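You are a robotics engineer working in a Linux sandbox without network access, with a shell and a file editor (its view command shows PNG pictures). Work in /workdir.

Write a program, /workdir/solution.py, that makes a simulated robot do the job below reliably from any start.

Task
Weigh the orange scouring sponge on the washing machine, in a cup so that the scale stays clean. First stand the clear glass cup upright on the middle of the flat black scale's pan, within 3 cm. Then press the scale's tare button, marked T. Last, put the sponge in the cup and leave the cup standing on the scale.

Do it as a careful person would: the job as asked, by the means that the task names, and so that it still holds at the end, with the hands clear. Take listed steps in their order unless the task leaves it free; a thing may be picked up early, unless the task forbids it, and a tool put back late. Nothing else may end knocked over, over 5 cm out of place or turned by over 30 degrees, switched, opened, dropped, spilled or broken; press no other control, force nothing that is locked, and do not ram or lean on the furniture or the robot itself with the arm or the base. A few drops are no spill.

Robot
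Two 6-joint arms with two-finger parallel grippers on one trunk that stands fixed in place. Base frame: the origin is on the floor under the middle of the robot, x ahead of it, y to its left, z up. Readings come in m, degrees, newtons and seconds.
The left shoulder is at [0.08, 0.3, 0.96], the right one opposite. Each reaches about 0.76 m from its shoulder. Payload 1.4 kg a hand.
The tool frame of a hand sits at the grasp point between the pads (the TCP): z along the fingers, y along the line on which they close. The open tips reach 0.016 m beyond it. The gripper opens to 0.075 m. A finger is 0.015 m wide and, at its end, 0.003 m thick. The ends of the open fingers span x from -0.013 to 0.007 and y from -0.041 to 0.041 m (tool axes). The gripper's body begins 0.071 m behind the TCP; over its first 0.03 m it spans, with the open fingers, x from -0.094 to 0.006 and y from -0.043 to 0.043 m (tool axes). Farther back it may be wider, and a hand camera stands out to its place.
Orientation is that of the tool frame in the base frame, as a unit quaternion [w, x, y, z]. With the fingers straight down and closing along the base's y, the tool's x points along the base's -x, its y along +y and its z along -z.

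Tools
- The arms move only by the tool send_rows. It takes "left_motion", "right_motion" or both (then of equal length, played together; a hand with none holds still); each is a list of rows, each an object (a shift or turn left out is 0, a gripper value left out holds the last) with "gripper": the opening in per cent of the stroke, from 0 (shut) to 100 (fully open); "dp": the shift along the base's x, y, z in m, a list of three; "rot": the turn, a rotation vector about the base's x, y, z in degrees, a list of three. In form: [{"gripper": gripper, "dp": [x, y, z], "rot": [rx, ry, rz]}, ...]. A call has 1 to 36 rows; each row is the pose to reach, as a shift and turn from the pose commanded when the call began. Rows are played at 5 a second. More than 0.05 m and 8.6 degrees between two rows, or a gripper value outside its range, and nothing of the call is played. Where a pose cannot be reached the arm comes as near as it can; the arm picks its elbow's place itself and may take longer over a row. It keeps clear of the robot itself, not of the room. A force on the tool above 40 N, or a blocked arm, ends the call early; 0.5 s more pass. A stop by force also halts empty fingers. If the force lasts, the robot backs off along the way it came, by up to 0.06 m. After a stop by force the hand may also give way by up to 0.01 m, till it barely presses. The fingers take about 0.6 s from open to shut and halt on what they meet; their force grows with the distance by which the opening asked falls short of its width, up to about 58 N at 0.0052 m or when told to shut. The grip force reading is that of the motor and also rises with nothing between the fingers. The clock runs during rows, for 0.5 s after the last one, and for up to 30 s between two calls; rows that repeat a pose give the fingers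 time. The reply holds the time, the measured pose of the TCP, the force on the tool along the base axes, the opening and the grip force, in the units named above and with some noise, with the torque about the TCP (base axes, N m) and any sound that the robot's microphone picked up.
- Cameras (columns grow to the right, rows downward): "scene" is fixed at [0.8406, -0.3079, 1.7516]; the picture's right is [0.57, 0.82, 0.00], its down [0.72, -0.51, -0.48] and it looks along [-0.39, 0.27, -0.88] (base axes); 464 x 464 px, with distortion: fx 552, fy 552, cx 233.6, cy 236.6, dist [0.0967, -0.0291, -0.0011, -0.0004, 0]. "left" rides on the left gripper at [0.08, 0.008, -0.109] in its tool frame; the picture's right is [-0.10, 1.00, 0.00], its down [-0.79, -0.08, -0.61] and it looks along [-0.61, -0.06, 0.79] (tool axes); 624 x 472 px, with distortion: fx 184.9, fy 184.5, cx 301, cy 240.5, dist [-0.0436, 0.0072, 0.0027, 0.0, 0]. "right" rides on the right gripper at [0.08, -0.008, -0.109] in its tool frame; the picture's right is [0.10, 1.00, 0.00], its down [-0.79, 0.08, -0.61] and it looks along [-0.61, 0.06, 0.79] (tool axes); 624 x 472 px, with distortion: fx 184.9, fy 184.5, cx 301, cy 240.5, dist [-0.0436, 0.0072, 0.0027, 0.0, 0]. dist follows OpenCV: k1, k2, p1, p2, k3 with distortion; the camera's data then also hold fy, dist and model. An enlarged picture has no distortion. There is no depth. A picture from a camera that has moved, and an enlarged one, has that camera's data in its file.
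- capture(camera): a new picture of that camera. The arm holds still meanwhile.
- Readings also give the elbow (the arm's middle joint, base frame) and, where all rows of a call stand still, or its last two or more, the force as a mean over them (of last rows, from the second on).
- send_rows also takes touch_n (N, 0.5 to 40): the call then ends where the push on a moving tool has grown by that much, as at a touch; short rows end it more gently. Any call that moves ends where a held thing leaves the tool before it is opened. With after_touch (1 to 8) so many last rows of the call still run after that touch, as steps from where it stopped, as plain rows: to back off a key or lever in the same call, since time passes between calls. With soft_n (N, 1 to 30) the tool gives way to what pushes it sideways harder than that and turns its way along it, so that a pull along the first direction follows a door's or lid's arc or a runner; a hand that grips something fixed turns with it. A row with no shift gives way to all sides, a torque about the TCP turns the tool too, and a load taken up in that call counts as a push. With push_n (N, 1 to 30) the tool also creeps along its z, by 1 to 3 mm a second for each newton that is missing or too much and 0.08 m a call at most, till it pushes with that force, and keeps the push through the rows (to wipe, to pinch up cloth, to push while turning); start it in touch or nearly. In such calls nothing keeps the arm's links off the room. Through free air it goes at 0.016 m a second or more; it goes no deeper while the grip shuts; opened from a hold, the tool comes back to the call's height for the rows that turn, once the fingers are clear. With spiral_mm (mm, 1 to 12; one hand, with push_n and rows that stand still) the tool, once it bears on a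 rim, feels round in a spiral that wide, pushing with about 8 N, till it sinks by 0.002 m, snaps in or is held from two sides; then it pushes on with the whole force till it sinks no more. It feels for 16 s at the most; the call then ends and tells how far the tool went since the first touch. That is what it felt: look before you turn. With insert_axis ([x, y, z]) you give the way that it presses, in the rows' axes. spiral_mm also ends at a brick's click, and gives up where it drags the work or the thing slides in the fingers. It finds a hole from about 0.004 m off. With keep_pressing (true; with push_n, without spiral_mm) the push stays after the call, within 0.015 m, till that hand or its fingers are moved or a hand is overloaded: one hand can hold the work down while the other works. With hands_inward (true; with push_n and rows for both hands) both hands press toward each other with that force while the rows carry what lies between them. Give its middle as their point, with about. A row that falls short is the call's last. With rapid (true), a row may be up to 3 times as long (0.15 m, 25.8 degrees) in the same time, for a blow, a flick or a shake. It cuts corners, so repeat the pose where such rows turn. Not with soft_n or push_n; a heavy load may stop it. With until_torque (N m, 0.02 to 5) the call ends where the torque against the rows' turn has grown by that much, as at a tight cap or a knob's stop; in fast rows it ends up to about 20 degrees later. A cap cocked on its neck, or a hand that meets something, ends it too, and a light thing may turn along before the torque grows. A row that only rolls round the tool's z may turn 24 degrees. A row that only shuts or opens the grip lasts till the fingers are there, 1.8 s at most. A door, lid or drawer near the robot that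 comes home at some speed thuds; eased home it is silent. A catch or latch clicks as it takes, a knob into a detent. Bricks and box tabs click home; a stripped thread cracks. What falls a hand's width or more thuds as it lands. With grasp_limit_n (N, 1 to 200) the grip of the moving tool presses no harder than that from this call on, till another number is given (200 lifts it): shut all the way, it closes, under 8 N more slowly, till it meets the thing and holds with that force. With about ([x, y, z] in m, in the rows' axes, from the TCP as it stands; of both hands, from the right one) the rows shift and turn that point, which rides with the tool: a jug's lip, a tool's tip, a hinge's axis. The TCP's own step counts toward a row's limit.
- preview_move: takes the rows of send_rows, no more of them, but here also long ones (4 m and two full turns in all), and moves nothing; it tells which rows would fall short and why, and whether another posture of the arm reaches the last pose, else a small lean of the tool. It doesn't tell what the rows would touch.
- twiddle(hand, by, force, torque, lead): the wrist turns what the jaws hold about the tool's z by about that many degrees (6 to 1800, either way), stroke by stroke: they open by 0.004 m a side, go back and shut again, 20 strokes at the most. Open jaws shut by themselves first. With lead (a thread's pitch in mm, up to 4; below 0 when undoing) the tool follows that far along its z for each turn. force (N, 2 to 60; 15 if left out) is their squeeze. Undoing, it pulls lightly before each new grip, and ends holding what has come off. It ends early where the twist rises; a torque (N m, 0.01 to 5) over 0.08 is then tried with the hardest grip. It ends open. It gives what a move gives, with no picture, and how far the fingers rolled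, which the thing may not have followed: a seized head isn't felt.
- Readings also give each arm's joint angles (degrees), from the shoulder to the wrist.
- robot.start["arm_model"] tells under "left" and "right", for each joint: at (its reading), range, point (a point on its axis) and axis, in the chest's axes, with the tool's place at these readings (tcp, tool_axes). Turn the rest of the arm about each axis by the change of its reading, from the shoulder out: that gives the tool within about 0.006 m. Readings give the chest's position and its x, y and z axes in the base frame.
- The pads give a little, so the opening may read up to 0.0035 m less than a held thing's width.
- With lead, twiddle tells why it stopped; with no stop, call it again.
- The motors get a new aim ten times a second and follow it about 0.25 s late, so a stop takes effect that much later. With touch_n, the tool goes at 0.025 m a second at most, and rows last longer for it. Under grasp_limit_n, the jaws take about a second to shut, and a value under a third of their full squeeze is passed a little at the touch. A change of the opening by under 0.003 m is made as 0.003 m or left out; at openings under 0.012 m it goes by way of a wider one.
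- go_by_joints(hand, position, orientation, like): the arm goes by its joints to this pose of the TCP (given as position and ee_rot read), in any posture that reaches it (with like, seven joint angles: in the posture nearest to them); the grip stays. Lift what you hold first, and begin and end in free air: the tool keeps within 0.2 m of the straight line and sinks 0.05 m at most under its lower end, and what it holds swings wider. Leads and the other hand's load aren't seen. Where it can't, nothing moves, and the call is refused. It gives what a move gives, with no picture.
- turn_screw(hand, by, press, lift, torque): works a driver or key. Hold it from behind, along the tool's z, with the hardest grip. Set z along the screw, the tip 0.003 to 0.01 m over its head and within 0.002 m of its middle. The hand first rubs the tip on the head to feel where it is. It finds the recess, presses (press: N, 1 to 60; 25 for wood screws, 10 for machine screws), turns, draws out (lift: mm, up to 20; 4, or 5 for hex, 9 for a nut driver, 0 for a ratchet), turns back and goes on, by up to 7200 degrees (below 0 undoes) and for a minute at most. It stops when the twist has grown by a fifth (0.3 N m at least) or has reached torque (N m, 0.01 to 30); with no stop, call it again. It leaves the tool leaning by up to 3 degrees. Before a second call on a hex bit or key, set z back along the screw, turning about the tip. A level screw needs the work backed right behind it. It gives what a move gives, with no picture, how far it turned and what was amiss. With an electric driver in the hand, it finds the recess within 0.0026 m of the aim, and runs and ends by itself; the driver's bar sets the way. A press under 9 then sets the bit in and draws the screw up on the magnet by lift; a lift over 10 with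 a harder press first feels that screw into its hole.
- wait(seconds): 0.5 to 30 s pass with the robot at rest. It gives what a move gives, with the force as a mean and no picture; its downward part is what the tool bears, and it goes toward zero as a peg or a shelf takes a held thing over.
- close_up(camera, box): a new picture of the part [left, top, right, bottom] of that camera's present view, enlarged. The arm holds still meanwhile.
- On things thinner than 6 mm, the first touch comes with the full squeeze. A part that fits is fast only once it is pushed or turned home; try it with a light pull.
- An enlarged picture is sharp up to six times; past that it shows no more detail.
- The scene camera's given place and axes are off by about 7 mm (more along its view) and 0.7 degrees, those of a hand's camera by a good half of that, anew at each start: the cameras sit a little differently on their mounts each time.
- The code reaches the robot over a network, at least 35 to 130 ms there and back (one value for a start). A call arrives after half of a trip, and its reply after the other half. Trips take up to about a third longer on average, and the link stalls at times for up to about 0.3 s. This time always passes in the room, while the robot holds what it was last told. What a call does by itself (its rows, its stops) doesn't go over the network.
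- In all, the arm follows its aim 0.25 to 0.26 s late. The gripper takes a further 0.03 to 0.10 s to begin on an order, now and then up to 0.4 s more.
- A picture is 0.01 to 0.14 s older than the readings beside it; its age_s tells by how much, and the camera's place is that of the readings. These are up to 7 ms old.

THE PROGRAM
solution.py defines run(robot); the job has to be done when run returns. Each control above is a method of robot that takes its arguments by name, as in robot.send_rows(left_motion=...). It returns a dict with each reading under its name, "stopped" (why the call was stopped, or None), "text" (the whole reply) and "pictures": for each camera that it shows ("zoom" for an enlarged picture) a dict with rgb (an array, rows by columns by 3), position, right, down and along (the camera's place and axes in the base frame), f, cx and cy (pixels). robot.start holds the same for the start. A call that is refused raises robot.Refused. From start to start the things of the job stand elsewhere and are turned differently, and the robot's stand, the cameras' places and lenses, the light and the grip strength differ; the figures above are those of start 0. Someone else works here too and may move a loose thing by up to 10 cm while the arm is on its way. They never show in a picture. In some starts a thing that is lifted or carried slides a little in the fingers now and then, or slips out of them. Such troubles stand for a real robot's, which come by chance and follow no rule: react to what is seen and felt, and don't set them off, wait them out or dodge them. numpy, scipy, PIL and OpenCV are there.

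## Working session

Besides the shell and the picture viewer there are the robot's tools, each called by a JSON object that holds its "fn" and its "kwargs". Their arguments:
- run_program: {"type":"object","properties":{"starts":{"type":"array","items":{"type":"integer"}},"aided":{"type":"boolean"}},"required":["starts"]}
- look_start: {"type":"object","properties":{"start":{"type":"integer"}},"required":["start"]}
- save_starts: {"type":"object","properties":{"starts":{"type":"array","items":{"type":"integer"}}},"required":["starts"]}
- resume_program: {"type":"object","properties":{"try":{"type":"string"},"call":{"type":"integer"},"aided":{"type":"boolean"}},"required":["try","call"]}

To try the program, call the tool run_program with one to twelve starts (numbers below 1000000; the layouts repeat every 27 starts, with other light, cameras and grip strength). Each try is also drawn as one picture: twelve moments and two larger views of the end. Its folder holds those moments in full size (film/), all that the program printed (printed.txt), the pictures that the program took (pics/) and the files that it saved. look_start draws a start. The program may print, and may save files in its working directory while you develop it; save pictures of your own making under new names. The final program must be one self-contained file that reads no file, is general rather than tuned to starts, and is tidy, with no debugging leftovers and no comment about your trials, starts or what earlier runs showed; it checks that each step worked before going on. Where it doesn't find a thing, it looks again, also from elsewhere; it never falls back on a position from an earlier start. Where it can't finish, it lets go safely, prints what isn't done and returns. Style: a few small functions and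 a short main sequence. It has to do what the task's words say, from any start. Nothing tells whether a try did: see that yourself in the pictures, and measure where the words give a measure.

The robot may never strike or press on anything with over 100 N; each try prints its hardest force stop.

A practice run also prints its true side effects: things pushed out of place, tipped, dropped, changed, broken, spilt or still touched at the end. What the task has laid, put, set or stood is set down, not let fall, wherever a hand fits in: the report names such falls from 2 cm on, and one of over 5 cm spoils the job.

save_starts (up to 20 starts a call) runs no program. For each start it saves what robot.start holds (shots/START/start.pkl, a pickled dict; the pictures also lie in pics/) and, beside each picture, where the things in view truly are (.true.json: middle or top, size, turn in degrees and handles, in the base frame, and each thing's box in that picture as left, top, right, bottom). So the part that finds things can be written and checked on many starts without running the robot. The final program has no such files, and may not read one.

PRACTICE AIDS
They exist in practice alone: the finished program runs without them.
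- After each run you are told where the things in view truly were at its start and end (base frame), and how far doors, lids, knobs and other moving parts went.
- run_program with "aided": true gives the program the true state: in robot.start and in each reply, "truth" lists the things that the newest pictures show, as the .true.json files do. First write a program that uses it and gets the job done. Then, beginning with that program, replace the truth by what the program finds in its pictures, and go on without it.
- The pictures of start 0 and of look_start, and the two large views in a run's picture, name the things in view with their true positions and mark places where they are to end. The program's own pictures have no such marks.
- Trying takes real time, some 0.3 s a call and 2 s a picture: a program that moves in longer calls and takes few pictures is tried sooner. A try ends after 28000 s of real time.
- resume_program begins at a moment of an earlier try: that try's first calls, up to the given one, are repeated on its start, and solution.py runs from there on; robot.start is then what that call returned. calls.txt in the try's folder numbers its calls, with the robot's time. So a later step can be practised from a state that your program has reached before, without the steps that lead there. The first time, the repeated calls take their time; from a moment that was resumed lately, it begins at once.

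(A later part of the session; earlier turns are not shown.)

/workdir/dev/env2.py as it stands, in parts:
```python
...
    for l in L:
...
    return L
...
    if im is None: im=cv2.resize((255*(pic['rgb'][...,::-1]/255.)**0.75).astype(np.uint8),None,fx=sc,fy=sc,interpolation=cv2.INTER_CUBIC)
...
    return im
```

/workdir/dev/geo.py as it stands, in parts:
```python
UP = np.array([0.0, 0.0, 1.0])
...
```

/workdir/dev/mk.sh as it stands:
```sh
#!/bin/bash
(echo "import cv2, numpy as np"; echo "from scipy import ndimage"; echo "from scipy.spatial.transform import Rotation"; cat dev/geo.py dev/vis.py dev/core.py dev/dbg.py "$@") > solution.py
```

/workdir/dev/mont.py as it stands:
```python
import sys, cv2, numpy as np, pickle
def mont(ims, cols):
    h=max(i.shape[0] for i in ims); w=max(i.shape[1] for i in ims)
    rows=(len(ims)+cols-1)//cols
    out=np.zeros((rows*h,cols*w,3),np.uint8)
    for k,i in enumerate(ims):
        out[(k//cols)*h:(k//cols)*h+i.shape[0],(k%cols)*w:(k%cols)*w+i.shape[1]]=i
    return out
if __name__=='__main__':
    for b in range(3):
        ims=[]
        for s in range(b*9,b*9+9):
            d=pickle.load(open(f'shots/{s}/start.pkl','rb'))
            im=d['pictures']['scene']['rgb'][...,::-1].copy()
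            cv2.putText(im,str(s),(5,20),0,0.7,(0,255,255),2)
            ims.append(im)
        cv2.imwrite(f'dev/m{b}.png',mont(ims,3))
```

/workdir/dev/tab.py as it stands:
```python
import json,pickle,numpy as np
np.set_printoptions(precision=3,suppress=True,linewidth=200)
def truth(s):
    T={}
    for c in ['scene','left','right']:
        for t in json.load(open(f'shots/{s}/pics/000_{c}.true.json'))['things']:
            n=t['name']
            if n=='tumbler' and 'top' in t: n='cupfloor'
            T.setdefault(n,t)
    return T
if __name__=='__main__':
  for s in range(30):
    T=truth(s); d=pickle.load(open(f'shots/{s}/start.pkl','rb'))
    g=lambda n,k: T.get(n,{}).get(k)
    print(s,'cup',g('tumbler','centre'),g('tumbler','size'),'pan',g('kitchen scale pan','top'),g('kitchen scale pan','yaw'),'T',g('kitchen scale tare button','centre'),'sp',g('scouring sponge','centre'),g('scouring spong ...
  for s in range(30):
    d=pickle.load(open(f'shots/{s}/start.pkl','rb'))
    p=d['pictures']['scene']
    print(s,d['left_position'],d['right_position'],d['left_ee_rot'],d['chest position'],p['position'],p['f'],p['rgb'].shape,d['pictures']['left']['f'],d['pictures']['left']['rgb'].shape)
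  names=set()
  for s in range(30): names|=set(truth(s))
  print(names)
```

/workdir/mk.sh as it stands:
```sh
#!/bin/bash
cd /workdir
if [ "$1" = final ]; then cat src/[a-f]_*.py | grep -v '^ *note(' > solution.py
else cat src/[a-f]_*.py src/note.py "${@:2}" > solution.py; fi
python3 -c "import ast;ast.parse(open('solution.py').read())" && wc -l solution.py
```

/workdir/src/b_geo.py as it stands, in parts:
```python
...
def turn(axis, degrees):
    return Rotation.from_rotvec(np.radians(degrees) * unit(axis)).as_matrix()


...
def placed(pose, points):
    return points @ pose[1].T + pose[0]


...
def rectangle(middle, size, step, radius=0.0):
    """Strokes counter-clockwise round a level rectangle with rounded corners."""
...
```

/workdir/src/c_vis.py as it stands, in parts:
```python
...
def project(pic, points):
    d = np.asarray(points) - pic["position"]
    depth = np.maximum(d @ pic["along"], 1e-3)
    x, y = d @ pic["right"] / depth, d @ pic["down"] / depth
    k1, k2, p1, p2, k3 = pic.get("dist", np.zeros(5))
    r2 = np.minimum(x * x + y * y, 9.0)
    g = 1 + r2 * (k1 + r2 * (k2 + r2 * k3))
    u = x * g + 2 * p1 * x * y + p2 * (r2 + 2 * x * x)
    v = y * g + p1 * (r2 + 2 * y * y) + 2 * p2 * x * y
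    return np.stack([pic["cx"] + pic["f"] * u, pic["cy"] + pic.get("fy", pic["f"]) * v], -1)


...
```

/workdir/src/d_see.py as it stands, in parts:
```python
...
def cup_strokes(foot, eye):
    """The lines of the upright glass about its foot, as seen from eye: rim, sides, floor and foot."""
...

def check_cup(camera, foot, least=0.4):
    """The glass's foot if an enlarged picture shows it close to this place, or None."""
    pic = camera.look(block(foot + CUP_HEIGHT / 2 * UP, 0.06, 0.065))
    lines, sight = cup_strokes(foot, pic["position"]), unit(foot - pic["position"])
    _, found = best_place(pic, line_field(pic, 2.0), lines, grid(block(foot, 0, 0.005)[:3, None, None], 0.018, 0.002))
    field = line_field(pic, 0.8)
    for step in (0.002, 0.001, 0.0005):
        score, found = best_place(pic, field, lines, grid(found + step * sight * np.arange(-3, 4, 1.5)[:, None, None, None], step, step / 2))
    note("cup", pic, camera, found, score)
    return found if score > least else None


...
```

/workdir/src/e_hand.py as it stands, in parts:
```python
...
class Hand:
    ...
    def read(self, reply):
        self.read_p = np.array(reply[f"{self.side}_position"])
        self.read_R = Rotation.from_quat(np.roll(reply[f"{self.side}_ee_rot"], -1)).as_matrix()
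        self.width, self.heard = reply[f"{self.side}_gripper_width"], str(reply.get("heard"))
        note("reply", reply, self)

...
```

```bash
                          [0.01 + reach / 4] * 3 + [0.03] * 3, [0.025, 0.02, 0.012, 0.008, 0.004, 0.002, 0.001], np.r_[start, 0, 0, 0])
                for start in grid(np.zeros(3), reach, 0.035).reshape(-1, 3)]
        x, share = max(fits, key=lambda fit: fit[1])
        note("locate", pic, self, None, share, *(1000 * x[:3]), *np.degrees(x[3:]))
        if share > 0.42:
            back = Rotation.from_rotvec(-x[3:]).as_matrix()
            self.shift, self.tilt = self.shift - back @ x[:3], back @ self.tilt
        return share > 0.42


E
cat > src/f_task.py <<'E'
# ---- Poses

def tool_axes(heading, pitch):
    """Fingers down, then tipped up toward `heading` by `pitch`."""
    return turn(UP, heading) @ turn([0, 1, 0], 180 - pitch)


def first_reached(hand, poses, choices, room=5):
    """The first choice for which the arm reaches all of poses(choice), or None."""
    return next((choice for choice in choices if hand.reaches(poses(choice), room)), None)


def pinch_pose(edge, heading, pitch, depth):
    """Fingers reaching `depth` below a point on a thing's top edge, with what they cover centred on it."""
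    R, slope = tool_axes(heading, pitch), np.radians(pitch)
    return edge + ahead(heading, (depth * np.tan(slope) - 0.014 * np.cos(slope)) / 2, 0, -depth) - R @ TIP, R


def raised(hand, pose, height):
    """The pose higher up and a little nearer to the shoulder."""
    return pose[0] + ahead(hand.bearing(pose[0]), -0.25 * height, 0, height), pose[1]


def lowest(R):
    """The least height of the TCP at which the hand's camera clears the scale."""
    return TOP + SCALE_HEIGHT + 0.018 - (R @ CAMERA)[2]


def hover(hand, place, back=0.03):
    """Brings the hand well above the things, to where its camera looks down at a place."""
    heading = hand.bearing(place)

    def pose(choice):
        return np.r_[place[:2], TOP + 0.18] - ahead(heading, back + choice[0]), tool_axes(heading, choice[1])
    choices = [(more, pitch) for more in np.arange(0, 0.5, 0.01) for pitch in range(20, 46, 2)]
    hand.move(*pose(first_reached(hand, lambda choice: [pose(choice)], choices, 7) or choices[0]))


def park(hand):
    hand.move(hand.chain.base + [0.2, 0, 0.05], tool_axes(0, 15))


# ---- Finding the things

def survey(robot, hands):
    """Finds the scale and brings the nearer hand's camera into line with it."""
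    for back, side in ((0.12, 0.0), (0.16, 0.05), (0.09, -0.04)):
        scale = spot_scale(Scene(robot), np.array([0.6, 0.0]), 0.55)
        for hand in hands:
            scale = scale or spot_scale(hand, hand.p + [0.3, 0, 0], 0.35)
        if scale is None:
            for hand in hands:
                hand.move(hand.chain.base + [0.2, side, 0.03 + back], tool_axes(0, 30))
            continue
        hand = min(hands, key=lambda hand: apart(hand.chain.base, scale[0]))
        hover(hand, scale[0] + [0, side, 0], back)
        if hand.measure_mount() and hand.locate(scale, 0.07):
            return hand, scale
        park(hand)
    raise Unfinished("the scale was not found")


def guesses(hand, scale, spot, near):
    """Places to look for a thing: where it was, where the scene camera has it, where the hand sees it from afar."""
    yield near
    for side in (0.0, 0.1, -0.05):
        park(hand)
        yield spot(Scene(hand.robot), scale[0], 0.33)
        hover(hand, scale[0] + [0, side, 0], 0.12)
        hand.locate(scale, 0.035)
        yield spot(hand, scale[0], 0.28)


def seek_cup(hand, scale, near):
    def spot(camera, place, reach):
        return spot_cup(camera, scale, place, reach)
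    for guess in guesses(hand, scale, spot, near):
        if guess is not None:
            hover(hand, guess)
            hand.locate(scale)
            cup = check_cup(hand, ground(scale, guess))
            cup = spot(hand, guess, 0.1) if cup is None else cup
            if cup is not None:
                return cup
    raise Unfinished("the glass is not to be seen standing upright")


def seek_sponge(hand, scale, near):
    def spot(camera, place, reach):
        return (spot_sponge(camera, place, reach) or [None])[0]
    for guess in guesses(hand, scale, spot, near):
        if guess is not None:
            hover(hand, guess, 0.06)
            sponge = spot_sponge(hand, guess, 0.03) or spot_sponge(hand, guess, 0.12)
            if sponge:
                return sponge
    raise Unfinished("the sponge is not to be seen where it can be taken")


# ---- The glass

def rim_pose(hand, foot, pitch):
    heading = hand.bearing(foot)
    return pinch_pose(foot + ahead(heading, 0, -CUP_RADIUS, CUP_HEIGHT), heading, pitch, 0.018)


def draw_nearer(hand, cup):
    """Draws a glass that is too far for a grip on its rim toward the robot, lightly between the fingertips."""
    heading = hand.bearing(cup)

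    def pose(pitch, back=0.0, up=0.0):
        R = tool_axes(heading, pitch)
        return np.r_[cup[:2], max(TOP + 0.077, lowest(R))] + ahead(heading, -0.0265 - back, 0, up), R
    pitch = first_reached(hand, lambda pitch: [pose(pitch)], range(60, 76), 3) or 76
    hand.jaws(OPEN)
    for back, up in ((0.05, 0.045), (0.025, 0.0)):
        hand.settle(*pose(pitch, back, up), within=0.003)
        seen = check_cup(hand, cup, 0.2)
        if seen is None:
            break
        cup = seen
    else:
        hand.settle(*pose(pitch), step=0.005)
        note("drag", None, hand, pose(pitch)[0], pitch)
        hand.jaws(0.069, grasp_limit_n=3)
        hand.jaws(0.069, 2, grasp_limit_n=10)
        note("drag2", None, hand, pose(pitch)[0], pitch)
        hand.move(hand.p + ahead(heading, -0.045, 0, 0.001), pose(pitch)[1], step=0.004)
        hand.jaws(OPEN)
        cup = cup - ahead(heading, 0.04)
    hand.move(hand.p + ahead(heading, -0.035, 0, 0.04), hand.R)
    return cup


def carry_cup(hand, scale, cup, pan, pitch):
    """Takes the glass by its rim and stands it on the pan. Returns where it should be now."""
    hand.jaws(0.034)
    hand.settle(*raised(hand, rim_pose(hand, cup, pitch), 0.04), within=0.003)
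    seen = check_cup(hand, cup, 0.3)
    if seen is None:
        return cup
    grip = rim_pose(hand, seen, pitch)
    hand.move(*grip, step=0.008)
    hand.jaws(0, 5, grasp_limit_n=25)
    note("rim", None, hand, grip[0], pitch)
    hand.taken_at, p, R = grip, *rim_pose(hand, pan, pitch)
    lift = raised(hand, grip, pan[2] + 0.015 - cup[2])
    for pose in (lift, (p + 0.015 * UP, R)):
        if hand.width > 0.002:
            hand.settle(*pose, step=0.012, within=0.004)
            note("carry", None, hand, pose[0])
    if hand.width > 0.002:
        foot = check_cup(hand, pan + hand.p - p, 0.25)
        p = p if foot is None else hand.p + pan - foot
        hand.sag = np.zeros(6)
        hand.move(p - 0.002 * UP, R, step=0.004)
        note("down", None, hand, p)
    release(hand, 0.03)
    return ground(scale, hand.p + ahead(hand.bearing(hand.p), 0.01, CUP_RADIUS))


def release(hand, width):
    hand.jaws(width)
    hand.sag, hand.taken_at = np.zeros(6), None
    hand.move(*raised(hand, (hand.p, hand.R), 0.045), step=0.012)


def stand_cup(hand, scale, cup, within):
    """Sees to it that the glass stands that near the pan's middle, and returns its foot."""
    pan = placed(scale, PAN)
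    for _ in range(10):
        cup = seek_cup(hand, scale, cup)
        if apart(cup, pan) < within:
            return cup
        pitch = first_reached(hand, lambda pitch: [raised(hand, rim_pose(hand, foot, pitch), height)
                                                   for foot in (cup, pan) for height in (0, 0.04)], range(25, 68))
        cup = carry_cup(hand, scale, cup, pan, pitch) if pitch else draw_nearer(hand, cup)
    raise Unfinished("the glass does not stand on the middle of the pan")


# ---- The tare button

def press_tare(hand, scale):
    button = placed(scale, TARE)

    def pose(pitch, height):
        R = tool_axes(hand.bearing(button), pitch)
        return button + height * UP - R @ TIP, R
    pitch = first_reached(hand, lambda pitch: [pose(pitch, 0), pose(pitch, 0.12)], range(30, 56)) or 56
    hand.move(*pose(pitch, 0.12))
    hand.jaws(0, grasp_limit_n=10)
    for depth in (0.008, 0.014, 0.02, 0.026):
        hand.move(*pose(pitch, 0.06), step=0.015)
        hand.locate(scale, 0.035)
        hand.settle(*pose(pitch, 0.008), step=0.015)
        hand.move(*pose(pitch, -depth), step=0.004)
        note("press", None, hand, pose(pitch, 0)[0], pitch)
        clicked = "click" in hand.heard
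        if clicked:
            break
    hand.move(*pose(pitch, 0.12), step=0.015)
    if not clicked:
        raise Unfinished("the tare button did not click")


# ---- The sponge

def take_sponge(hand, sponge):
    """Pinches the sponge across its thickness and lifts it. Returns the pitch and the middle of its top in tool axes."""
    top, radial = sponge[0], hand.bearing(sponge[0])
    along = radial + (np.degrees(np.arctan2(sponge[1][1, 1], sponge[1][0, 1])) - radial + 90) % 180 - 90
    heading = along + np.clip(radial - along, -20, 20)

    def pose(pitch, height=0.0):
        spare = pinch_pose(top, heading, pitch, 0)[0][2] - lowest(tool_axes(heading, pitch))
        return raised(hand, pinch_pose(top, heading, pitch, min(0.022, spare)), height)
    pitch = first_reached(hand, lambda pitch: [pose(pitch), pose(pitch, 0.075)], range(10, 70))
    if pitch is None:
        raise Unfinished("the sponge is out of reach")
    hand.jaws(0.055)
    hand.move(*pose(pitch, 0.085))
    hand.settle(*pose(pitch, 0.04), step=0.015, within=0.003)
    seen = spot_sponge(hand, top, 0.015)
    if seen is None or apart(seen[0], top) > 0.02:
        hand.move(*pose(pitch, 0.085))
        return None
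    top = seen[0]
    p, R = pose(pitch)
    hand.settle(p + 0.028 * UP, R, step=0.008)
    hand.move(p, R, step=0.005)
    note("sdown", hand.look(block(top, 0.05, 0.04)), hand, p, pitch, heading - along)
    hand.jaws(0.018, grasp_limit_n=200)
    hand.taken_at, held = (p, R), hand.R.T @ (top - hand.p)
    note("sgrip", None, hand, p)
    hand.move(*pose(pitch, 0.075), step=0.012)
    note("slift", hand.look(block(hand.p - 0.02 * UP, 0.05, 0.05)), hand, None)
    return pitch, held


def insert_sponge(hand, cup, taken, held):
    """Dips one lower edge of the held sponge into the glass, leans it on the wall and pushes the rest in."""
    heading, rim = hand.bearing(cup), cup + CUP_HEIGHT * UP

    def pose(pitch, side, forward, up):
        """The sponge's lower edge on that side (1 far, -1 near) at this place over the rim."""
        R = tool_axes(heading, pitch)
        edge = held + tool_axes(0, taken).T @ [side * SPONGE_LENGTH / 2, 0, -SPONGE_HEIGHT]
        return rim + ahead(heading, side * forward, 0, up) - R @ edge, R

    def path(pitch):
        side = np.sign(taken - pitch)
        last = first_reached(hand, lambda last: [pose(last, side, 0.034, -0.05)], np.linspace(taken, pitch, 8)) or pitch
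        return [pose(pitch, side, 0.018, 0.02), pose(pitch, side, 0.02, -0.012), pose(pitch, side, 0.035, -0.016),
                pose(last, side, 0.034, -0.05)]
    pitch = first_reached(hand, path, [*range(taken + 20, 68), *range(taken - 20, taken - 5), *range(68, 80)])
    if pitch is None:
        raise Unfinished("the glass is out of reach with the sponge")
    over, *into = path(pitch)
    hand.move(np.r_[(0.75 * hand.p + 0.25 * over[0])[:2], over[0][2]], over[1], step=0.015)
    hand.settle(*over, step=0.015, within=0.003)
    seen = check_cup(hand, cup, 0.25)
    note("held", None, hand, over[0], pitch)
    if seen is not None:
        rim = seen + CUP_HEIGHT * UP
    for step in path(pitch)[1:]:
        hand.move(*step, step=0.004)
        note("into", hand.look(block(rim, 0.06, 0.06)), hand, step[0])
    release(hand, 0.044)


def push_sponge(hand, cup):
    """Pushes a sponge that sticks in the mouth of the glass down with the fingertips."""
    def pose(pitch, depth):
        return pinch_pose(cup + (CUP_HEIGHT - depth) * UP, hand.bearing(cup), pitch, 0)
    pitch = first_reached(hand, lambda pitch: [pose(pitch, -0.06)], range(15, 65)) or 65
    hand.move(*pose(pitch, -0.06))
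    hand.jaws(0.012)
    hand.move(*pose(pitch, 0.018), step=0.005)
    note("poke", hand.look(block(cup + CUP_HEIGHT * UP, 0.06, 0.06)), hand, pose(pitch, 0.018)[0], pitch)
    hand.move(*pose(pitch, -0.04), step=0.012)


def put_sponge(hand, scale, cup, near):
    """Sees to it that the sponge is down in the glass, and returns the glass's foot."""
    for _ in range(8):
        cup = seek_cup(hand, scale, cup)
        filled, out = sponge_at_cup(hand, cup)
        if filled > 0.12 and out < 0.005:
            return cup
        if filled > 0.12:
            push_sponge(hand, cup)
        else:
            sponge = seek_sponge(hand, scale, near)
            near, grip = sponge[0], take_sponge(hand, sponge)
            if grip:
                insert_sponge(hand, cup, *grip)
    raise Unfinished("the sponge is not down in the glass")


def put_back(hand):
    """Sets what the hand still holds down where it took it."""
    if hand.taken_at:
        hand.move(*raised(hand, hand.taken_at, max(0.0, hand.p[2] - hand.taken_at[0][2])), step=0.012)
        hand.move(*hand.taken_at, step=0.006)
        release(hand, hand.width + 0.025)


def run(robot):
    hands = [Hand(robot, side) for side in ("left", "right")]
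    try:
        for hand in hands:
            park(hand)
        hand, scale = survey(robot, hands)
        cup = stand_cup(hand, scale, spot_cup(Scene(robot), scale, scale[0], 0.33), within=0.014)
        press_tare(hand, scale)
        cup = put_sponge(hand, scale, cup, None)
        stand_cup(hand, scale, cup, within=0.024)
        print("Done: the sponge is in the glass on the tared scale.")
    except (Unfinished, robot.Refused) as trouble:
        print("Not done:", trouble)
    for hand in hands:
        put_back(hand)
        park(hand)
E
cat > src/note.py <<'E'


import pickle
LOG, TRUE, LINES = [], {}, []
VERBOSE = ()
mm = lambda v: ",".join(str(int(round(1000 * a))) for a in np.atleast_1d(v))
def _truth(reply):
    for t in reply.get("truth") or []:
        if not (t["name"] == "tumbler" and "top" in t): TRUE[t["name"]] = t
_take = take
def take(robot, camera, view, points=None):
    class Spy:
        def capture(self, **k): r = robot.capture(**k); _truth(r); return r
        def close_up(self, **k): r = robot.close_up(**k); _truth(r); return r
    return _take(Spy(), camera, view, points)
def say(*a):
    LINES.append(" ".join(map(str, a))); open("notes.txt", "w").write("\n".join(LINES) + "\n")
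def note(tag, pic, cam, place=None, *vals):
    if tag == "reply":
        _truth(pic); cam.last = pic
        if pic.get("stopped") or pic.get("heard"): say("   !", pic.get("clock"), str(pic.get("stopped"))[:70], pic.get("heard"), "w", mm(cam.width))
        return
    ish = isinstance(cam, Hand); out = [tag, "H" if ish else "S", *[round(float(v), 2) for v in vals]]
    cup, sp, bk = TRUE.get("tumbler"), TRUE.get("scouring sponge"), TRUE.get("soap basket")
    if tag == "cup": out += ["at", mm(place)] + (["err", mm(place + [0, 0, 0.046] - cup["centre"]), "tilt", cup["tilt"]] if cup else [])
    elif tag == "sponge": out += ["at", mm(place)] + (["err", mm(place - [0, 0, 0.032] - sp["centre"])] if sp else [])
    elif tag == "scale": out += ["at", mm(place)]
    elif place is not None: out += ["off", mm(cam.p - place), "w", mm(cam.width), "g", cam.last[cam.side + "_grasp_force"], "F", np.round(cam.last[cam.side + "_wrist_force"])]
    if sp and cup and tag in ("held", "into", "poke", "fill"):
        A = turn(UP, cam.bearing(np.array(cup["centre"]))) if ish else np.eye(3); rim = np.array(cup["centre"]) + [0, 0, 0.046]
        out += ["| sp", mm(A.T @ (sp["centre"] - rim)), "top", mm(sp["top_z"] - rim[2]), "cup", mm(cup["centre"]), cup["tilt"]]
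    if sp and bk and tag in ("sdown", "slift"):
        out += ["| sp-tcp", mm(cam.R.T @ (sp["centre"] - cam.p)), "bk", mm(bk["centre"]), bk["yaw"]]
    say(*out)
    if pic is not None:
        LOG.append(dict(tag=tag, pic={**pic, "rgb": cv2.imencode(".png", pic["rgb"])[1]}, truth=dict(TRUE), place=place, vals=vals, **(dict(p=cam.p, R=cam.R, width=cam.width) if ish else {})))
_run = run
def run(robot):
    try: _run(robot)
    finally: pickle.dump(LOG, open("log.pkl", "wb"))
E
cat > dev/show.py <<'E'
import sys,pickle,cv2,numpy as np
sys.path.insert(0,'/workdir/dev')
from mont import mont
# usage: show.py tags|indices(comma) cols size RUN...
tags=sys.argv[1].split(','); S=int(sys.argv[3]); ims=[]
for run in sys.argv[4:]:
  for i,l in enumerate(pickle.load(open(f'runs/{run}/log.pkl','rb'))):
    if tags!=['all'] and l['tag'] not in tags and str(i) not in tags: continue
    rgb=l['pic']['rgb']; rgb=cv2.imdecode(rgb,1) if rgb.ndim<3 else rgb
    im=(255*(rgb[...,::-1]/255.)**0.75).astype(np.uint8)
    h,w=im.shape[:2]; k=S/max(h,w); im=cv2.resize(im,None,fx=k,fy=k,interpolation=cv2.INTER_AREA if k<1 else cv2.INTER_CUBIC)
    im=cv2.resize(im,(S,int(S*0.76))) if h!=w else np.pad(cv2.resize(im,(int(S*0.76),)*2),((0,0),(0,S-int(S*0.76)),(0,0)))
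    cv2.putText(im,f"{run[9:]} {i} {l['tag']}",(4,16),0,0.5,(0,255,255),1); ims.append(im)
cv2.imwrite('dev/m.png',mont(ims,int(sys.argv[2])))
E
cat > dev/env2.py <<'E'
import sys,pickle,json,glob,time
sys.path.insert(0,'/workdir/dev')
from mont import mont
from tab import truth
for f in sorted(glob.glob('/workdir/src/[a-f]_*.py')): exec(open(f).read())
NOTES=[]
def note(tag,pic,cam,place=None,*vals): NOTES.append((tag,place,np.round(vals,2)))
def shot(s): return pickle.load(open(f'/workdir/shots/{s}/start.pkl','rb'))
def log(run):
    L=pickle.load(open(f'/workdir/runs/{run}/log.pkl','rb'))
    for l in L:
        if l['pic']['rgb'].ndim<3: l['pic']['rgb']=cv2.imdecode(l['pic']['rgb'],1)
    return L
class Fixed:
    def __init__(s,pic): s.pic=pic
    def look(s,points=None): return s.pic
def tscale(T): sc=T['kitchen scale']; return np.r_[sc['centre'][:2],.868],turn(UP,sc['yaw']+90)
def tfoot(T): return np.array(T['tumbler']['centre'])-[0,0,.046]
def draw(pic,lines,sc=1,im=None,col=(0,255,0)):
    if im is None: im=cv2.resize((255*(pic['rgb'][...,::-1]/255.)**0.75).astype(np.uint8),None,fx=sc,fy=sc,interpolation=cv2.INTER_CUBIC)
    for e in np.clip((project(pic,lines)+0.5)*sc-0.5,-3000,3000): cv2.line(im,tuple(np.round(e[0]*16).astype(int)),tuple(np.round((e[0]*0.5+e[1]*0.5)*16).astype(int)),col,1,cv2.LINE_AA,4)
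    return im
E
python3 - <<'E'
exec(open('dev/env2.py').read())
for s in (0,3,14):
    r=spot_scale(Fixed(shot(s)['pictures']['scene']),np.array([.6,0]),.55); print(NOTES[-1])
for run in ('014_start1','014_start13','014_start5'):
  for l in log(run):
    if l['tag']=='survey':
        h=Hand.__new__(Hand); h.read_p,h.read_R,h.shift,h.tilt=l['p'],l['R'],np.zeros(3),np.eye(3); h.look=lambda:l['pic']
        t=time.time(); h.locate(tscale(l['truth']),.07); print(NOTES[-1],round(time.time()-t,1))
    if run!='014_start1' and l['tag'] in ('view','far','pre','lifted','overpan','down','scale2','held2'):
        f=tfoot(l['truth']); t=time.time(); check_cup(Fixed(l['pic']),f+[.004,.005,0]); a=NOTES[-1]; 
        o=[]
        for d in ([.05,0,0],[0,.05,0],[-.05,0,0],[0,-.05,0]): check_cup(Fixed(l['pic']),f+d); o.append(NOTES[-1][2][0])
        print(run,l['tag'],np.round(1000*(a[1]-f)),a[2],'false',max(o),round((time.time()-t)/5,2))
    if l['tag'] in ('sview','spre'):
        c=np.r_[l['truth']['scouring sponge']['centre'][:2],.916]; spot_sponge(Fixed(l['pic']),c,.03); print(run,l['tag'],np.round(1000*(NOTES[-1][1]-c)),NOTES[-1][2])
E
```

```text
('scale', array([ 0.589, -0.131,  0.868]), array([0.62, 0.91]))
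('scale', array([0.481, 0.308, 0.868]), array([0.46, 0.81]))
('scale', array([0.68 , 0.196, 0.868]), array([0.53, 0.7 ]))
('locate', None, array([  0.56,  -7.08,  10.29, -10.21,   2.13,   5.31,  -0.79])) 0.7
014_start1 sview [-0.  4.  0.] [1.66 0.99]
014_start13 scale2 [12. 13. -1.] [0.73] false 0.46 0.13
('locate', None, array([ 0.96,  0.12, -0.09,  0.03,  0.03,  0.03,  0.01])) 0.6
014_start13 view [-3. -9.  3.] [0.63] false 0.19 0.15
014_start13 pre [-2. -3.  0.] [0.61] false 0.12 0.15
014_start13 lifted [-3. -2.  2.] [0.63] false 0.18 0.15
014_start13 overpan [-2.  3.  3.] [0.59] false 0.25 0.15
014_start13 down [-2.  3.  3.] [0.61] false 0.25 0.15
014_start13 view [-1. -1.  1.] [0.67] false 0.18 0.15
014_start13 sview [-6. -2.  0.] [1.75 1.  ]
014_start13 spre [ 2.  2. -1.] [1.44 1.  ]
014_start13 held2 [-2. -6. -1.] [0.63] false 0.13 0.16
014_start5 scale2 [-10.  -4.   4.] [0.74] false 0.25 0.13
('locate', None, array([ 0.8 , -0.04,  0.19,  0.2 ,  0.02,  0.  ,  0.04])) 0.7
014_start5 view [1. 1. 0.] [0.6] false 0.3 0.16
014_start5 far [ 3. -2.  4.] [0.41] false 0.38 0.16
014_start5 view [ 0. -2.  2.] [0.65] false 0.2 0.15
014_start5 pre [-1. -3.  3.] [0.62] false 0.25 0.16
014_start5 lifted [2. 3. 4.] [0.44] false 0.31 0.16
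014_start5 overpan [4. 5. 0.] [0.39] false 0.29 0.16
014_start5 down [-3.  0.  2.] [0.41] false 0.26 0.16
014_start5 view [-2.  0.  3.] [0.59] false 0.23 0.16
014_start5 sview [ 4.  6. -2.] [1.66 0.98]
014_start5 spre [ 4.  2. -5.] [0.95 0.94]
014_start5 held2 [ 2.  2. -0.] [0.62] false 0.23 0.16
```

```bash
cd /workdir && sed -i 's/def check_cup(camera, foot, least=0.4)/def check_cup(camera, foot, least=0.48)/' src/d_see.py && bash mk.sh dbg
```

```text
847 solution.py
```

{"fn": "run_program", "kwargs": {"starts": [16,20], "aided": true}}

```text
start 16: the program ran to its end; ended at 118 s after 81 calls; force stops 0; side effects: none; picture: runs/016_start16/film.png
truly, at the start (base frame, m): tumbler middle [0.591, 0.476, 0.896], turned -40.0 degrees; kitchen scale pan top [0.528, 0.32, 0.868], turned -90.0 degrees; kitchen scale tare button middle [0.424, 0.265, 0.869], slid to -0.0 (shut 0.0, open 0.002); scouring sponge middle [0.534, 0.173, 0.884]; tumbler top [0.591, 0.476, 0.862], turned -40.0 degrees; kitchen scale middle [0.51, 0.32, 0.859], turned -90.0 degrees; washing machine programme dial middle [0.349, 0.305, 0.768], turned to 0.0 degrees (shut 0.0, open 300.0); soap basket middle [0.535, 0.172, 0.88], turned -78.0 degrees; detergent drawer middle [0.407, 0.503, 0.767], slid to -0.0 (shut 0.0, open 0.13); washing machine start button middle [0.353, 0.055, 0.776], slid to -0.0 (shut 0.0, open 0.004); hand soap bottle middle [0.58, 0.072, 0.922], turned -90.0 degrees; hand soap pump middle [0.58, 0.054, 1.025], slid to -0.0 (shut 0.0, open 0.013); washing powder box middle [0.667, 0.078, 0.956], turned -90.0 degrees; washing machine door middle [0.346, 0.304, 0.455], turned to -0.0 degrees (shut 0.0, open 92.0); rag box middle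 [0.815, 0.165, 0.951], turned -90.0 degrees
truly, at the end (base frame, m): tumbler middle [0.537, 0.309, 0.914], turned -31.0 degrees; kitchen scale pan top [0.528, 0.32, 0.868], turned -90.0 degrees; kitchen scale tare button middle [0.424, 0.265, 0.869], slid to -0.0 (shut 0.0, open 0.002); scouring sponge middle [0.537, 0.308, 0.918]; tumbler top [0.537, 0.309, 0.88], turned -31.0 degrees; washing machine programme dial middle [0.349, 0.305, 0.768], turned to 0.0 degrees (shut 0.0, open 300.0); kitchen scale middle [0.51, 0.32, 0.859], turned -90.0 degrees; soap basket middle [0.535, 0.172, 0.88], turned -78.0 degrees; detergent drawer middle [0.407, 0.503, 0.767], slid to -0.0 (shut 0.0, open 0.13); washing machine start button middle [0.353, 0.055, 0.776], slid to -0.0 (shut 0.0, open 0.004); hand soap bottle middle [0.58, 0.072, 0.922], turned -90.0 degrees; hand soap pump middle [0.58, 0.054, 1.025], slid to -0.0 (shut 0.0, open 0.013)
truly, parts that move: kitchen scale tare button slides from 0 (shut) to 2 (open) mm: -0 at the start, -0 to 2 on the way, -0 at the end; washing machine programme dial turns from 0 (shut) to 300 (open) degrees: 0 at the start, 0 to 0 on the way, 0 at the end; detergent drawer slides from 0 (shut) to 130 (open) mm: -0 at the start, -0 to -0 on the way, -0 at the end; washing machine start button slides from 0 (shut) to 4 (open) mm: -0 at the start, -0 to -0 on the way, -0 at the end; hand soap pump slides from 0 (shut) to 13 (open) mm: -0 at the start, -0 to -0 on the way, -0 at the end; washing machine door turns from 0 (shut) to 92 (open) degrees: -0 at the start, -0 to -0 on the way, -0 at the end
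Done: the sponge is in the glass on the tared scale.

start 20: the program ran to its end; ended at 182 s after 130 calls; force stops 0; side effects: none; picture: runs/016_start20/film.png
truly, at the start (base frame, m): tumbler middle [0.687, 0.018, 0.896], turned 176.0 degrees; kitchen scale pan top [0.6, -0.147, 0.868], turned -135.0 degrees; kitchen scale tare button middle [0.487, -0.112, 0.869], slid to -0.0 (shut 0.0, open 0.002); scouring sponge middle [0.5, -0.255, 0.884]; tumbler top [0.687, 0.018, 0.862], turned 176.0 degrees; hand soap bottle middle [0.461, -0.359, 0.922], turned -135.0 degrees; soap basket middle [0.5, -0.257, 0.88], turned -123.0 degrees; hand soap pump middle [0.448, -0.372, 1.025], slid to -0.0 (shut 0.0, open 0.013); washing powder box middle [0.527, -0.416, 0.956], turned -135.0 degrees; kitchen scale middle [0.587, -0.134, 0.859], turned -135.0 degrees; washing machine programme dial middle [0.463, -0.031, 0.768], turned to 0.0 degrees (shut 0.0, open 300.0); rag box middle [0.693, -0.46, 0.951], turned -135.0 degrees; detergent drawer middle [0.644, 0.068, 0.767], slid to -0.0 (shut 0.0, open 0.13)
truly, at the end (base frame, m): tumbler middle [0.592, -0.168, 0.914], turned 125.0 degrees; kitchen scale pan top [0.576, -0.18, 0.868], turned -134.0 degrees; kitchen scale tare button middle [0.462, -0.148, 0.869], slid to -0.0 (shut 0.0, open 0.002); scouring sponge middle [0.593, -0.168, 0.915]; tumbler top [0.592, -0.168, 0.88], turned 125.0 degrees; hand soap pump middle [0.445, -0.376, 1.025], slid to -0.0 (shut 0.0, open 0.013); hand soap bottle middle [0.458, -0.364, 0.923], turned -137.0 degrees; washing machine start button middle [0.288, -0.211, 0.776], slid to -0.0 (shut 0.0, open 0.004); soap basket middle [0.483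, -0.275, 0.881], turned -134.0 degrees; washing powder box middle [0.527, -0.416, 0.956], turned -135.0 degrees; kitchen scale middle [0.563, -0.167, 0.859], turned -134.0 degrees
truly, parts that move: kitchen scale tare button slides from 0 (shut) to 2 (open) mm: -0 at the start, -0 to 2 on the way, -0 at the end; hand soap pump slides from 0 (shut) to 13 (open) mm: -0 at the start, -0 to -0 on the way, -0 at the end; washing machine programme dial turns from 0 (shut) to 300 (open) degrees: 0 at the start, 0 to 0 on the way, 0 at the end; detergent drawer slides from 0 (shut) to 130 (open) mm: -0 at the start, -0 to -0 on the way, -0 at the end; washing machine door turns from 0 (shut) to 92 (open) degrees: -0 at the start, -0 to -0 on the way, -0 at the end; washing machine start button slides from 0 (shut) to 4 (open) mm: -0 at the start, -0 to -0 on the way, -0 at the end
Done: the sponge is in the glass on the tared scale.
```

```bash
cd /workdir; cat runs/016_start16/notes.txt; echo; cat runs/016_start20/notes.txt
```

```text
scale S 0.5 0.8 at 511,309,868
mount H 0.91 -2.32 2.1 1.19
locate H 0.96 1.54 10.26 -6.69 0.4 3.8 -1.91
cups S 0.5 0.39 0.39
cup S 0.62 at 593,459,853 err 2,-17,3 tilt 0
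locate H 0.3 -2.38 -2.74 -0.74 -0.17 -0.14 0.05
cup H 0.69 at 587,462,856 err -4,-14,6 tilt 0
cup H 0.65 at 585,466,853 err -6,-10,3 tilt 0
rim H 33.0 off -1,1,0 w 4 g 24.1 F [-1. -1.  0.]
carry H off -2,-1,-3 w 4 g 23.7 F [-10.  -2.  -6.]
carry H off -1,-1,-3 w 4 g 24.2 F [-4.  1. -3.]
cup H 0.53 at 530,305,878 err 0,-7,1 tilt 4
down H off -2,-1,1 w 4 g 24.3 F [ 1. -2.  2.]
locate H 0.89 -1.11 -0.78 0.7 0.34 -0.14 -0.19
cup H 0.67 at 525,303,873 err -2,-10,5 tilt 0
locate H 0.86 0.46 2.42 -0.89 0.25 -0.15 -0.01
   ! 57.5 None click w 0
press H 30.0 off 0,0,-1 w 0 g 44.6 F [ 1. -0.  6.]
locate H 0.86 -0.45 -1.94 0.47 -0.23 0.17 -0.01
cup H 0.62 at 526,302,871 err -1,-11,3 tilt 0
fill H 0.0 0.0 | sp 0,-140,-76 top -46 cup 527,313,914 0
sponge S 1.19 0.98 at 534,166,912 err 0,-7,-4
sponge H 1.75 0.98 at 540,167,913 err 6,-6,-3
sponge H 1.96 0.84 at 530,178,925 err -4,5,9
sdown H 24.0 20.0 off -1,0,3 w 55 g 0.0 F [-7.  1. -1.] | sp-tcp 8,1,38 bk 535,172,880 -78.0
   ! 85.7 stopped in row 2 (left hand): the held thing left the tool; the comman None w 17
sgrip H off 0,-1,3 w 17 g 5.1 F [-0.  1. -1.]
slift H | sp-tcp 8,-1,40 bk 535,172,880 -78.0
cup H 0.6 at 530,304,863 err 3,-9,-5 tilt 0
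held H 44.0 off -1,-1,-2 w 17 g 5.1 F [ 1.  1. -0.] | sp 17,-5,63 top 102 cup 527,313,914 0
into H off -3,-1,0 w 17 g 5.2 F [ 1.  0. -0.] | sp 18,-4,26 top 66 cup 527,313,914 0
into H off -3,-1,-1 w 17 g 5.2 F [-8.  0. -4.] | sp 2,-4,21 top 60 cup 527,313,914 0
into H off 6,1,15 w 17 g 5.2 F [-5.  1.  1.] | sp 19,0,-11 top 32 cup 545,312,923 21
locate H 0.78 -0.12 -0.24 0.04 0.05 -0.09 -0.04
cup H 0.62 at 536,299,872 err -1,-10,4 tilt 0
fill H 0.3 0.0 | sp 0,-1,-42 top -8 cup 537,309,914 0
locate H 0.67 -0.96 1.04 0.23 -0.34 -0.26 0.01
cup H 0.62 at 539,298,870 err 2,-11,2 tilt 0

scale S 0.48 0.8 at 601,-139,868
mount H 1.0 -0.72 -1.13 1.0
locate H 0.85 -12.68 3.74 -2.53 2.2 1.53 1.02
cups S 0.62 0.34 0.27
cup S 0.63 at 706,18,843 err 19,0,-7 tilt 0
locate H 0.41 -0.43 -1.29 0.87 -0.81 -0.4 0.98
cup H 0.61 at 700,13,852 err 13,-5,2 tilt 0
cup H 0.48 at 712,15,851 err 25,-3,1 tilt 0
rim H 64.0 off -5,-3,-2 w 12 g 21.8 F [5. 2. 1.]
carry H off -10,-6,-29 w 7 g 47.7 F [-5. -2.  1.]
carry H off -4,0,-10 w 7 g 46.6 F [ 4. -0. -2.]
cup H 0.22 at 632,-147,871 err 23,1,-3 tilt 10
down H off 0,1,3 w 7 g 46.7 F [-2.  1.  1.]
locate H 0.27 4.77 -6.19 2.24 -1.22 1.79 0.4
cup H 0.66 at 632,-156,872 err 12,-5,4 tilt 0
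cup H 0.64 at 633,-159,871 err 13,-8,3 tilt 0
rim H 38.0 off 0,2,1 w 5 g 24.3 F [2. 0. 1.]
carry H off -3,-1,-6 w 5 g 23.8 F [-16.  -2.  -7.]
carry H off 1,-3,-3 w 5 g 24.2 F [ 6.  2. -2.]
cup H 0.5 at 618,-159,877 err 14,-6,3 tilt 2
down H off 1,-3,2 w 5 g 24.4 F [-3. -1. -0.]
locate H 0.27 -1.28 -8.31 0.47 -0.85 -0.34 1.85
cup H 0.63 at 616,-156,871 err 14,-7,3 tilt 0
locate H 0.72 -25.05 -35.09 1.84 -0.32 -0.04 1.42
   ! 88.9 None click w 0
press H 30.0 off -1,0,-2 w 0 g 7.6 F [3. 1. 4.]
locate H 0.7 2.24 2.37 -1.63 -0.19 -0.48 0.32
cup H 0.25 at 627,-136,882 err 25,13,14 tilt 0
cups H 0.61 0.6 0.24
cup H 0.61 at 640,-122,869 err 38,27,1 tilt 0
fill H 0.0 0.0 | sp -144,-93,-75 top -45 cup 602,-149,914 0
sponge S 2.13 0.89 at 497,-276,912 err 13,-3,-5
sponge H 1.57 0.98 at 530,-244,912 err 46,29,-5
sponge H 2.1 0.81 at 516,-248,919 err 32,25,2
sdown H 10.0 -20.0 off -1,1,0 w 55 g 0.0 F [ 3.  0. -0.] | sp-tcp 42,-10,21 bk 483,-275,881 -134.0
sgrip H off -1,1,0 w 18 g 8.9 F [2. 1. 1.]
slift H | sp-tcp 43,-9,22 bk 483,-275,881 -134.0
cup H 0.54 at 640,-123,866 err 38,26,-2 tilt 0
held H 39.0 off -2,-1,2 w 18 g 8.0 F [-12.  -3.  -7.] | sp 3,1,68 top 110 cup 602,-149,914 0
into H off -1,-1,-2 w 18 g 8.7 F [-2. -1. -1.] | sp 2,1,29 top 70 cup 602,-149,914 0
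into H off 2,0,0 w 18 g 8.7 F [2. 1. 1.] | sp -10,0,28 top 69 cup 602,-149,914 0
into H off 2,-2,12 w 18 g 8.3 F [5. 0. 5.] | sp -1,-1,5 top 46 cup 602,-149,914 0
locate H 0.52 -1.17 -0.33 0.88 -0.19 0.05 -0.09
cup H 0.53 at 639,-124,871 err 37,25,3 tilt 0
fill H 0.21 0.14 | sp 0,0,12 top 56 cup 602,-149,914 0
poke H 39.0 off -2,0,13 w 12 g 0.0 F [-5. -1.  1.] | sp 3,1,-24 top 12 cup 624,-140,914 0
locate H 0.49 -0.06 0.09 -0.57 0.05 0.1 0.03
cup H 0.65 at 662,-115,871 err 38,25,3 tilt 0
fill H 0.34 0.0 | sp 0,0,-36 top -1 cup 624,-140,914 0
locate H 0.37 -0.6 1.58 -0.32 -0.39 -0.36 0.24
cup H 0.63 at 661,-115,872 err 37,25,4 tilt 0
cup H 0.62 at 662,-114,871 err 38,26,3 tilt 0
rim H 39.0 off 0,0,-1 w 5 g 23.8 F [ 1.  0. -0.]
carry H off -3,-2,-5 w 5 g 23.4 F [ 2.  0. -1.]
   ! 171.5 stopped in row 7 (right hand): the held thing left the tool; the comma None w 0
carry H off 6,1,12 w 0 g 44.6 F [-1. -1. -1.]
locate H 0.59 0.5 0.27 0.08 0.21 -0.11 -0.01
cup H 0.61 at 631,-142,871 err 39,26,3 tilt 0
```

View /workdir/runs/016_start20/film.png

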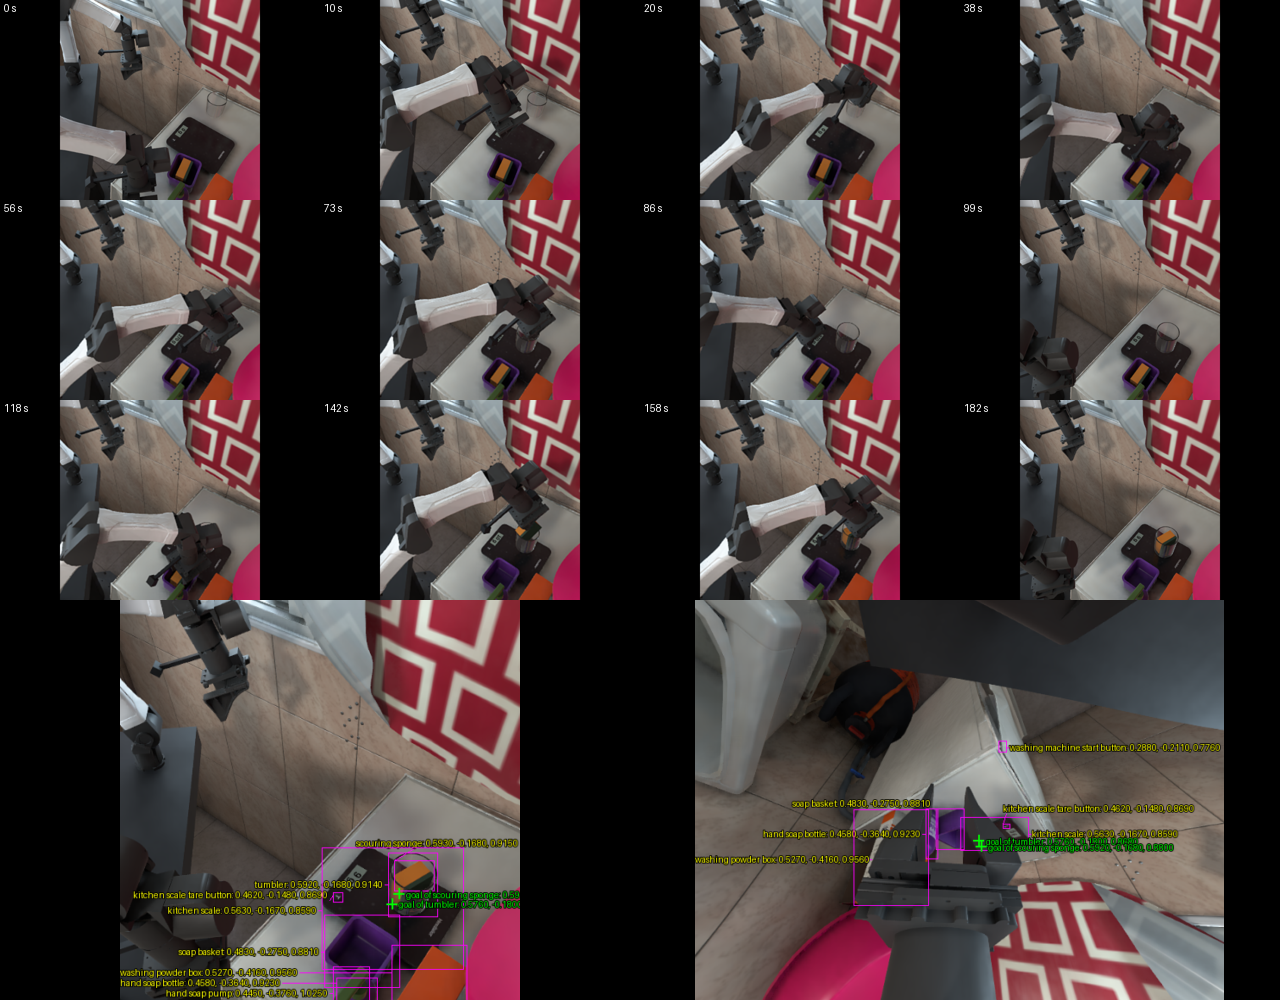

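```bash
cd /workdir && cat > dev/ov.py <<'E'
exec(open('/workdir/dev/env2.py').read())
# usage: ov.py cols size RUN:idx,idx ...   (overlays of the fits)
S=int(sys.argv[2]); ims=[]
for a in sys.argv[3:]:
    run,idx=a.split(':'); L=log(run)
    for i,l in enumerate(L):
        if str(i) not in idx.split(',') and l['tag'] not in idx.split(','): continue
        pic=l['pic']; im=draw(pic,np.zeros((0,2,3)))
        if l['tag']=='cup': draw(pic,l['place']+cup_strokes(l['place'],pic['position']),im=im)
        if l['tag']=='sponge':
            A=turn(UP,l['truth']['soap basket']['yaw']+90); draw(pic,placed((l['place'],A),np.concatenate([rectangle(*p,.003) for p in (FOAM,PAD)])),im=im)
        h,w=im.shape[:2]; im=cv2.resize(im,(S,int(S*.76)),interpolation=cv2.INTER_AREA) if h!=w else np.pad(cv2.resize(im,(int(S*0.76),)*2,interpolation=cv2.INTER_AREA),((0,0),(0,S-int(S*0.76)),(0,0)))
        cv2.putText(im,f"{run[9:]} {i} {l['tag']} {np.round(l['vals'][:1],2)}",(4,16),0,0.5,(0,255,255),1); ims.append(im)
cv2.imwrite('/workdir/dev/m.png',mont(ims,int(sys.argv[1])))
E
python3 dev/ov.py 4 390 016_start20:6,7,8,sdown,slift,into 016_start16:17,sdown,slift,19,20,into; python3 -c "
exec(open('/workdir/dev/env2.py').read())
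for r in ('016_start16','016_start20'): print([(i,l['tag']) for i,l in enumerate(log(r))])"; sed -n 8,24p runs/016_start20/calls.txt | cut -c1-200
```

```text
[(0, 'scale'), (1, 'mount'), (2, 'locate'), (3, 'cups'), (4, 'cup'), (5, 'locate'), (6, 'cup'), (7, 'cup'), (8, 'cup'), (9, 'locate'), (10, 'cup'), (11, 'locate'), (12, 'locate'), (13, 'cup'), (14, 'fill'), (15, 'sponge'), (16, 'sponge'), (17, 'sponge'), (18, 'sdown'), (19, 'slift'), (20, 'cup'), (21, 'into'), (22, 'into'), (23, 'into'), (24, 'locate'), (25, 'cup'), (26, 'fill'), (27, 'locate'), (28, 'cup')]
[(0, 'scale'), (1, 'mount'), (2, 'locate'), (3, 'cups'), (4, 'cup'), (5, 'locate'), (6, 'cup'), (7, 'cup'), (8, 'cup'), (9, 'locate'), (10, 'cup'), (11, 'cup'), (12, 'cup'), (13, 'locate'), (14, 'cup'), (15, 'locate'), (16, 'locate'), (17, 'cup'), (18, 'cups'), (19, 'cup'), (20, 'fill'), (21, 'sponge'), (22, 'sponge'), (23, 'sponge'), (24, 'sdown'), (25, 'slift'), (26, 'cup'), (27, 'into'), (28, 'into'), (29, 'into'), (30, 'locate'), (31, 'cup'), (32, 'fill'), (33, 'poke'), (34, 'locate'), (35, 'cup'), (36, 'fill'), (37, 'locate'), (38, 'cup'), (39, 'cup'), (40, 'locate'), (41, 'cup')]
8 9.7 s capture
9 9.8 s close_up
10 10.9 s close_up
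11 13.6 s send_rows
12 13.7 s capture
13 13.8 s close_up
14 15.3 s send_rows
15 17.7 s send_rows
16 19.0 s send_rows
17 20.4 s send_rows
18 20.6 s close_up
19 23.1 s send_rows
20 25.7 s send_rows
21 27.4 s send_rows
22 29.7 s send_rows
23 31.5 s send_rows
24 33.2 s send_rows
```

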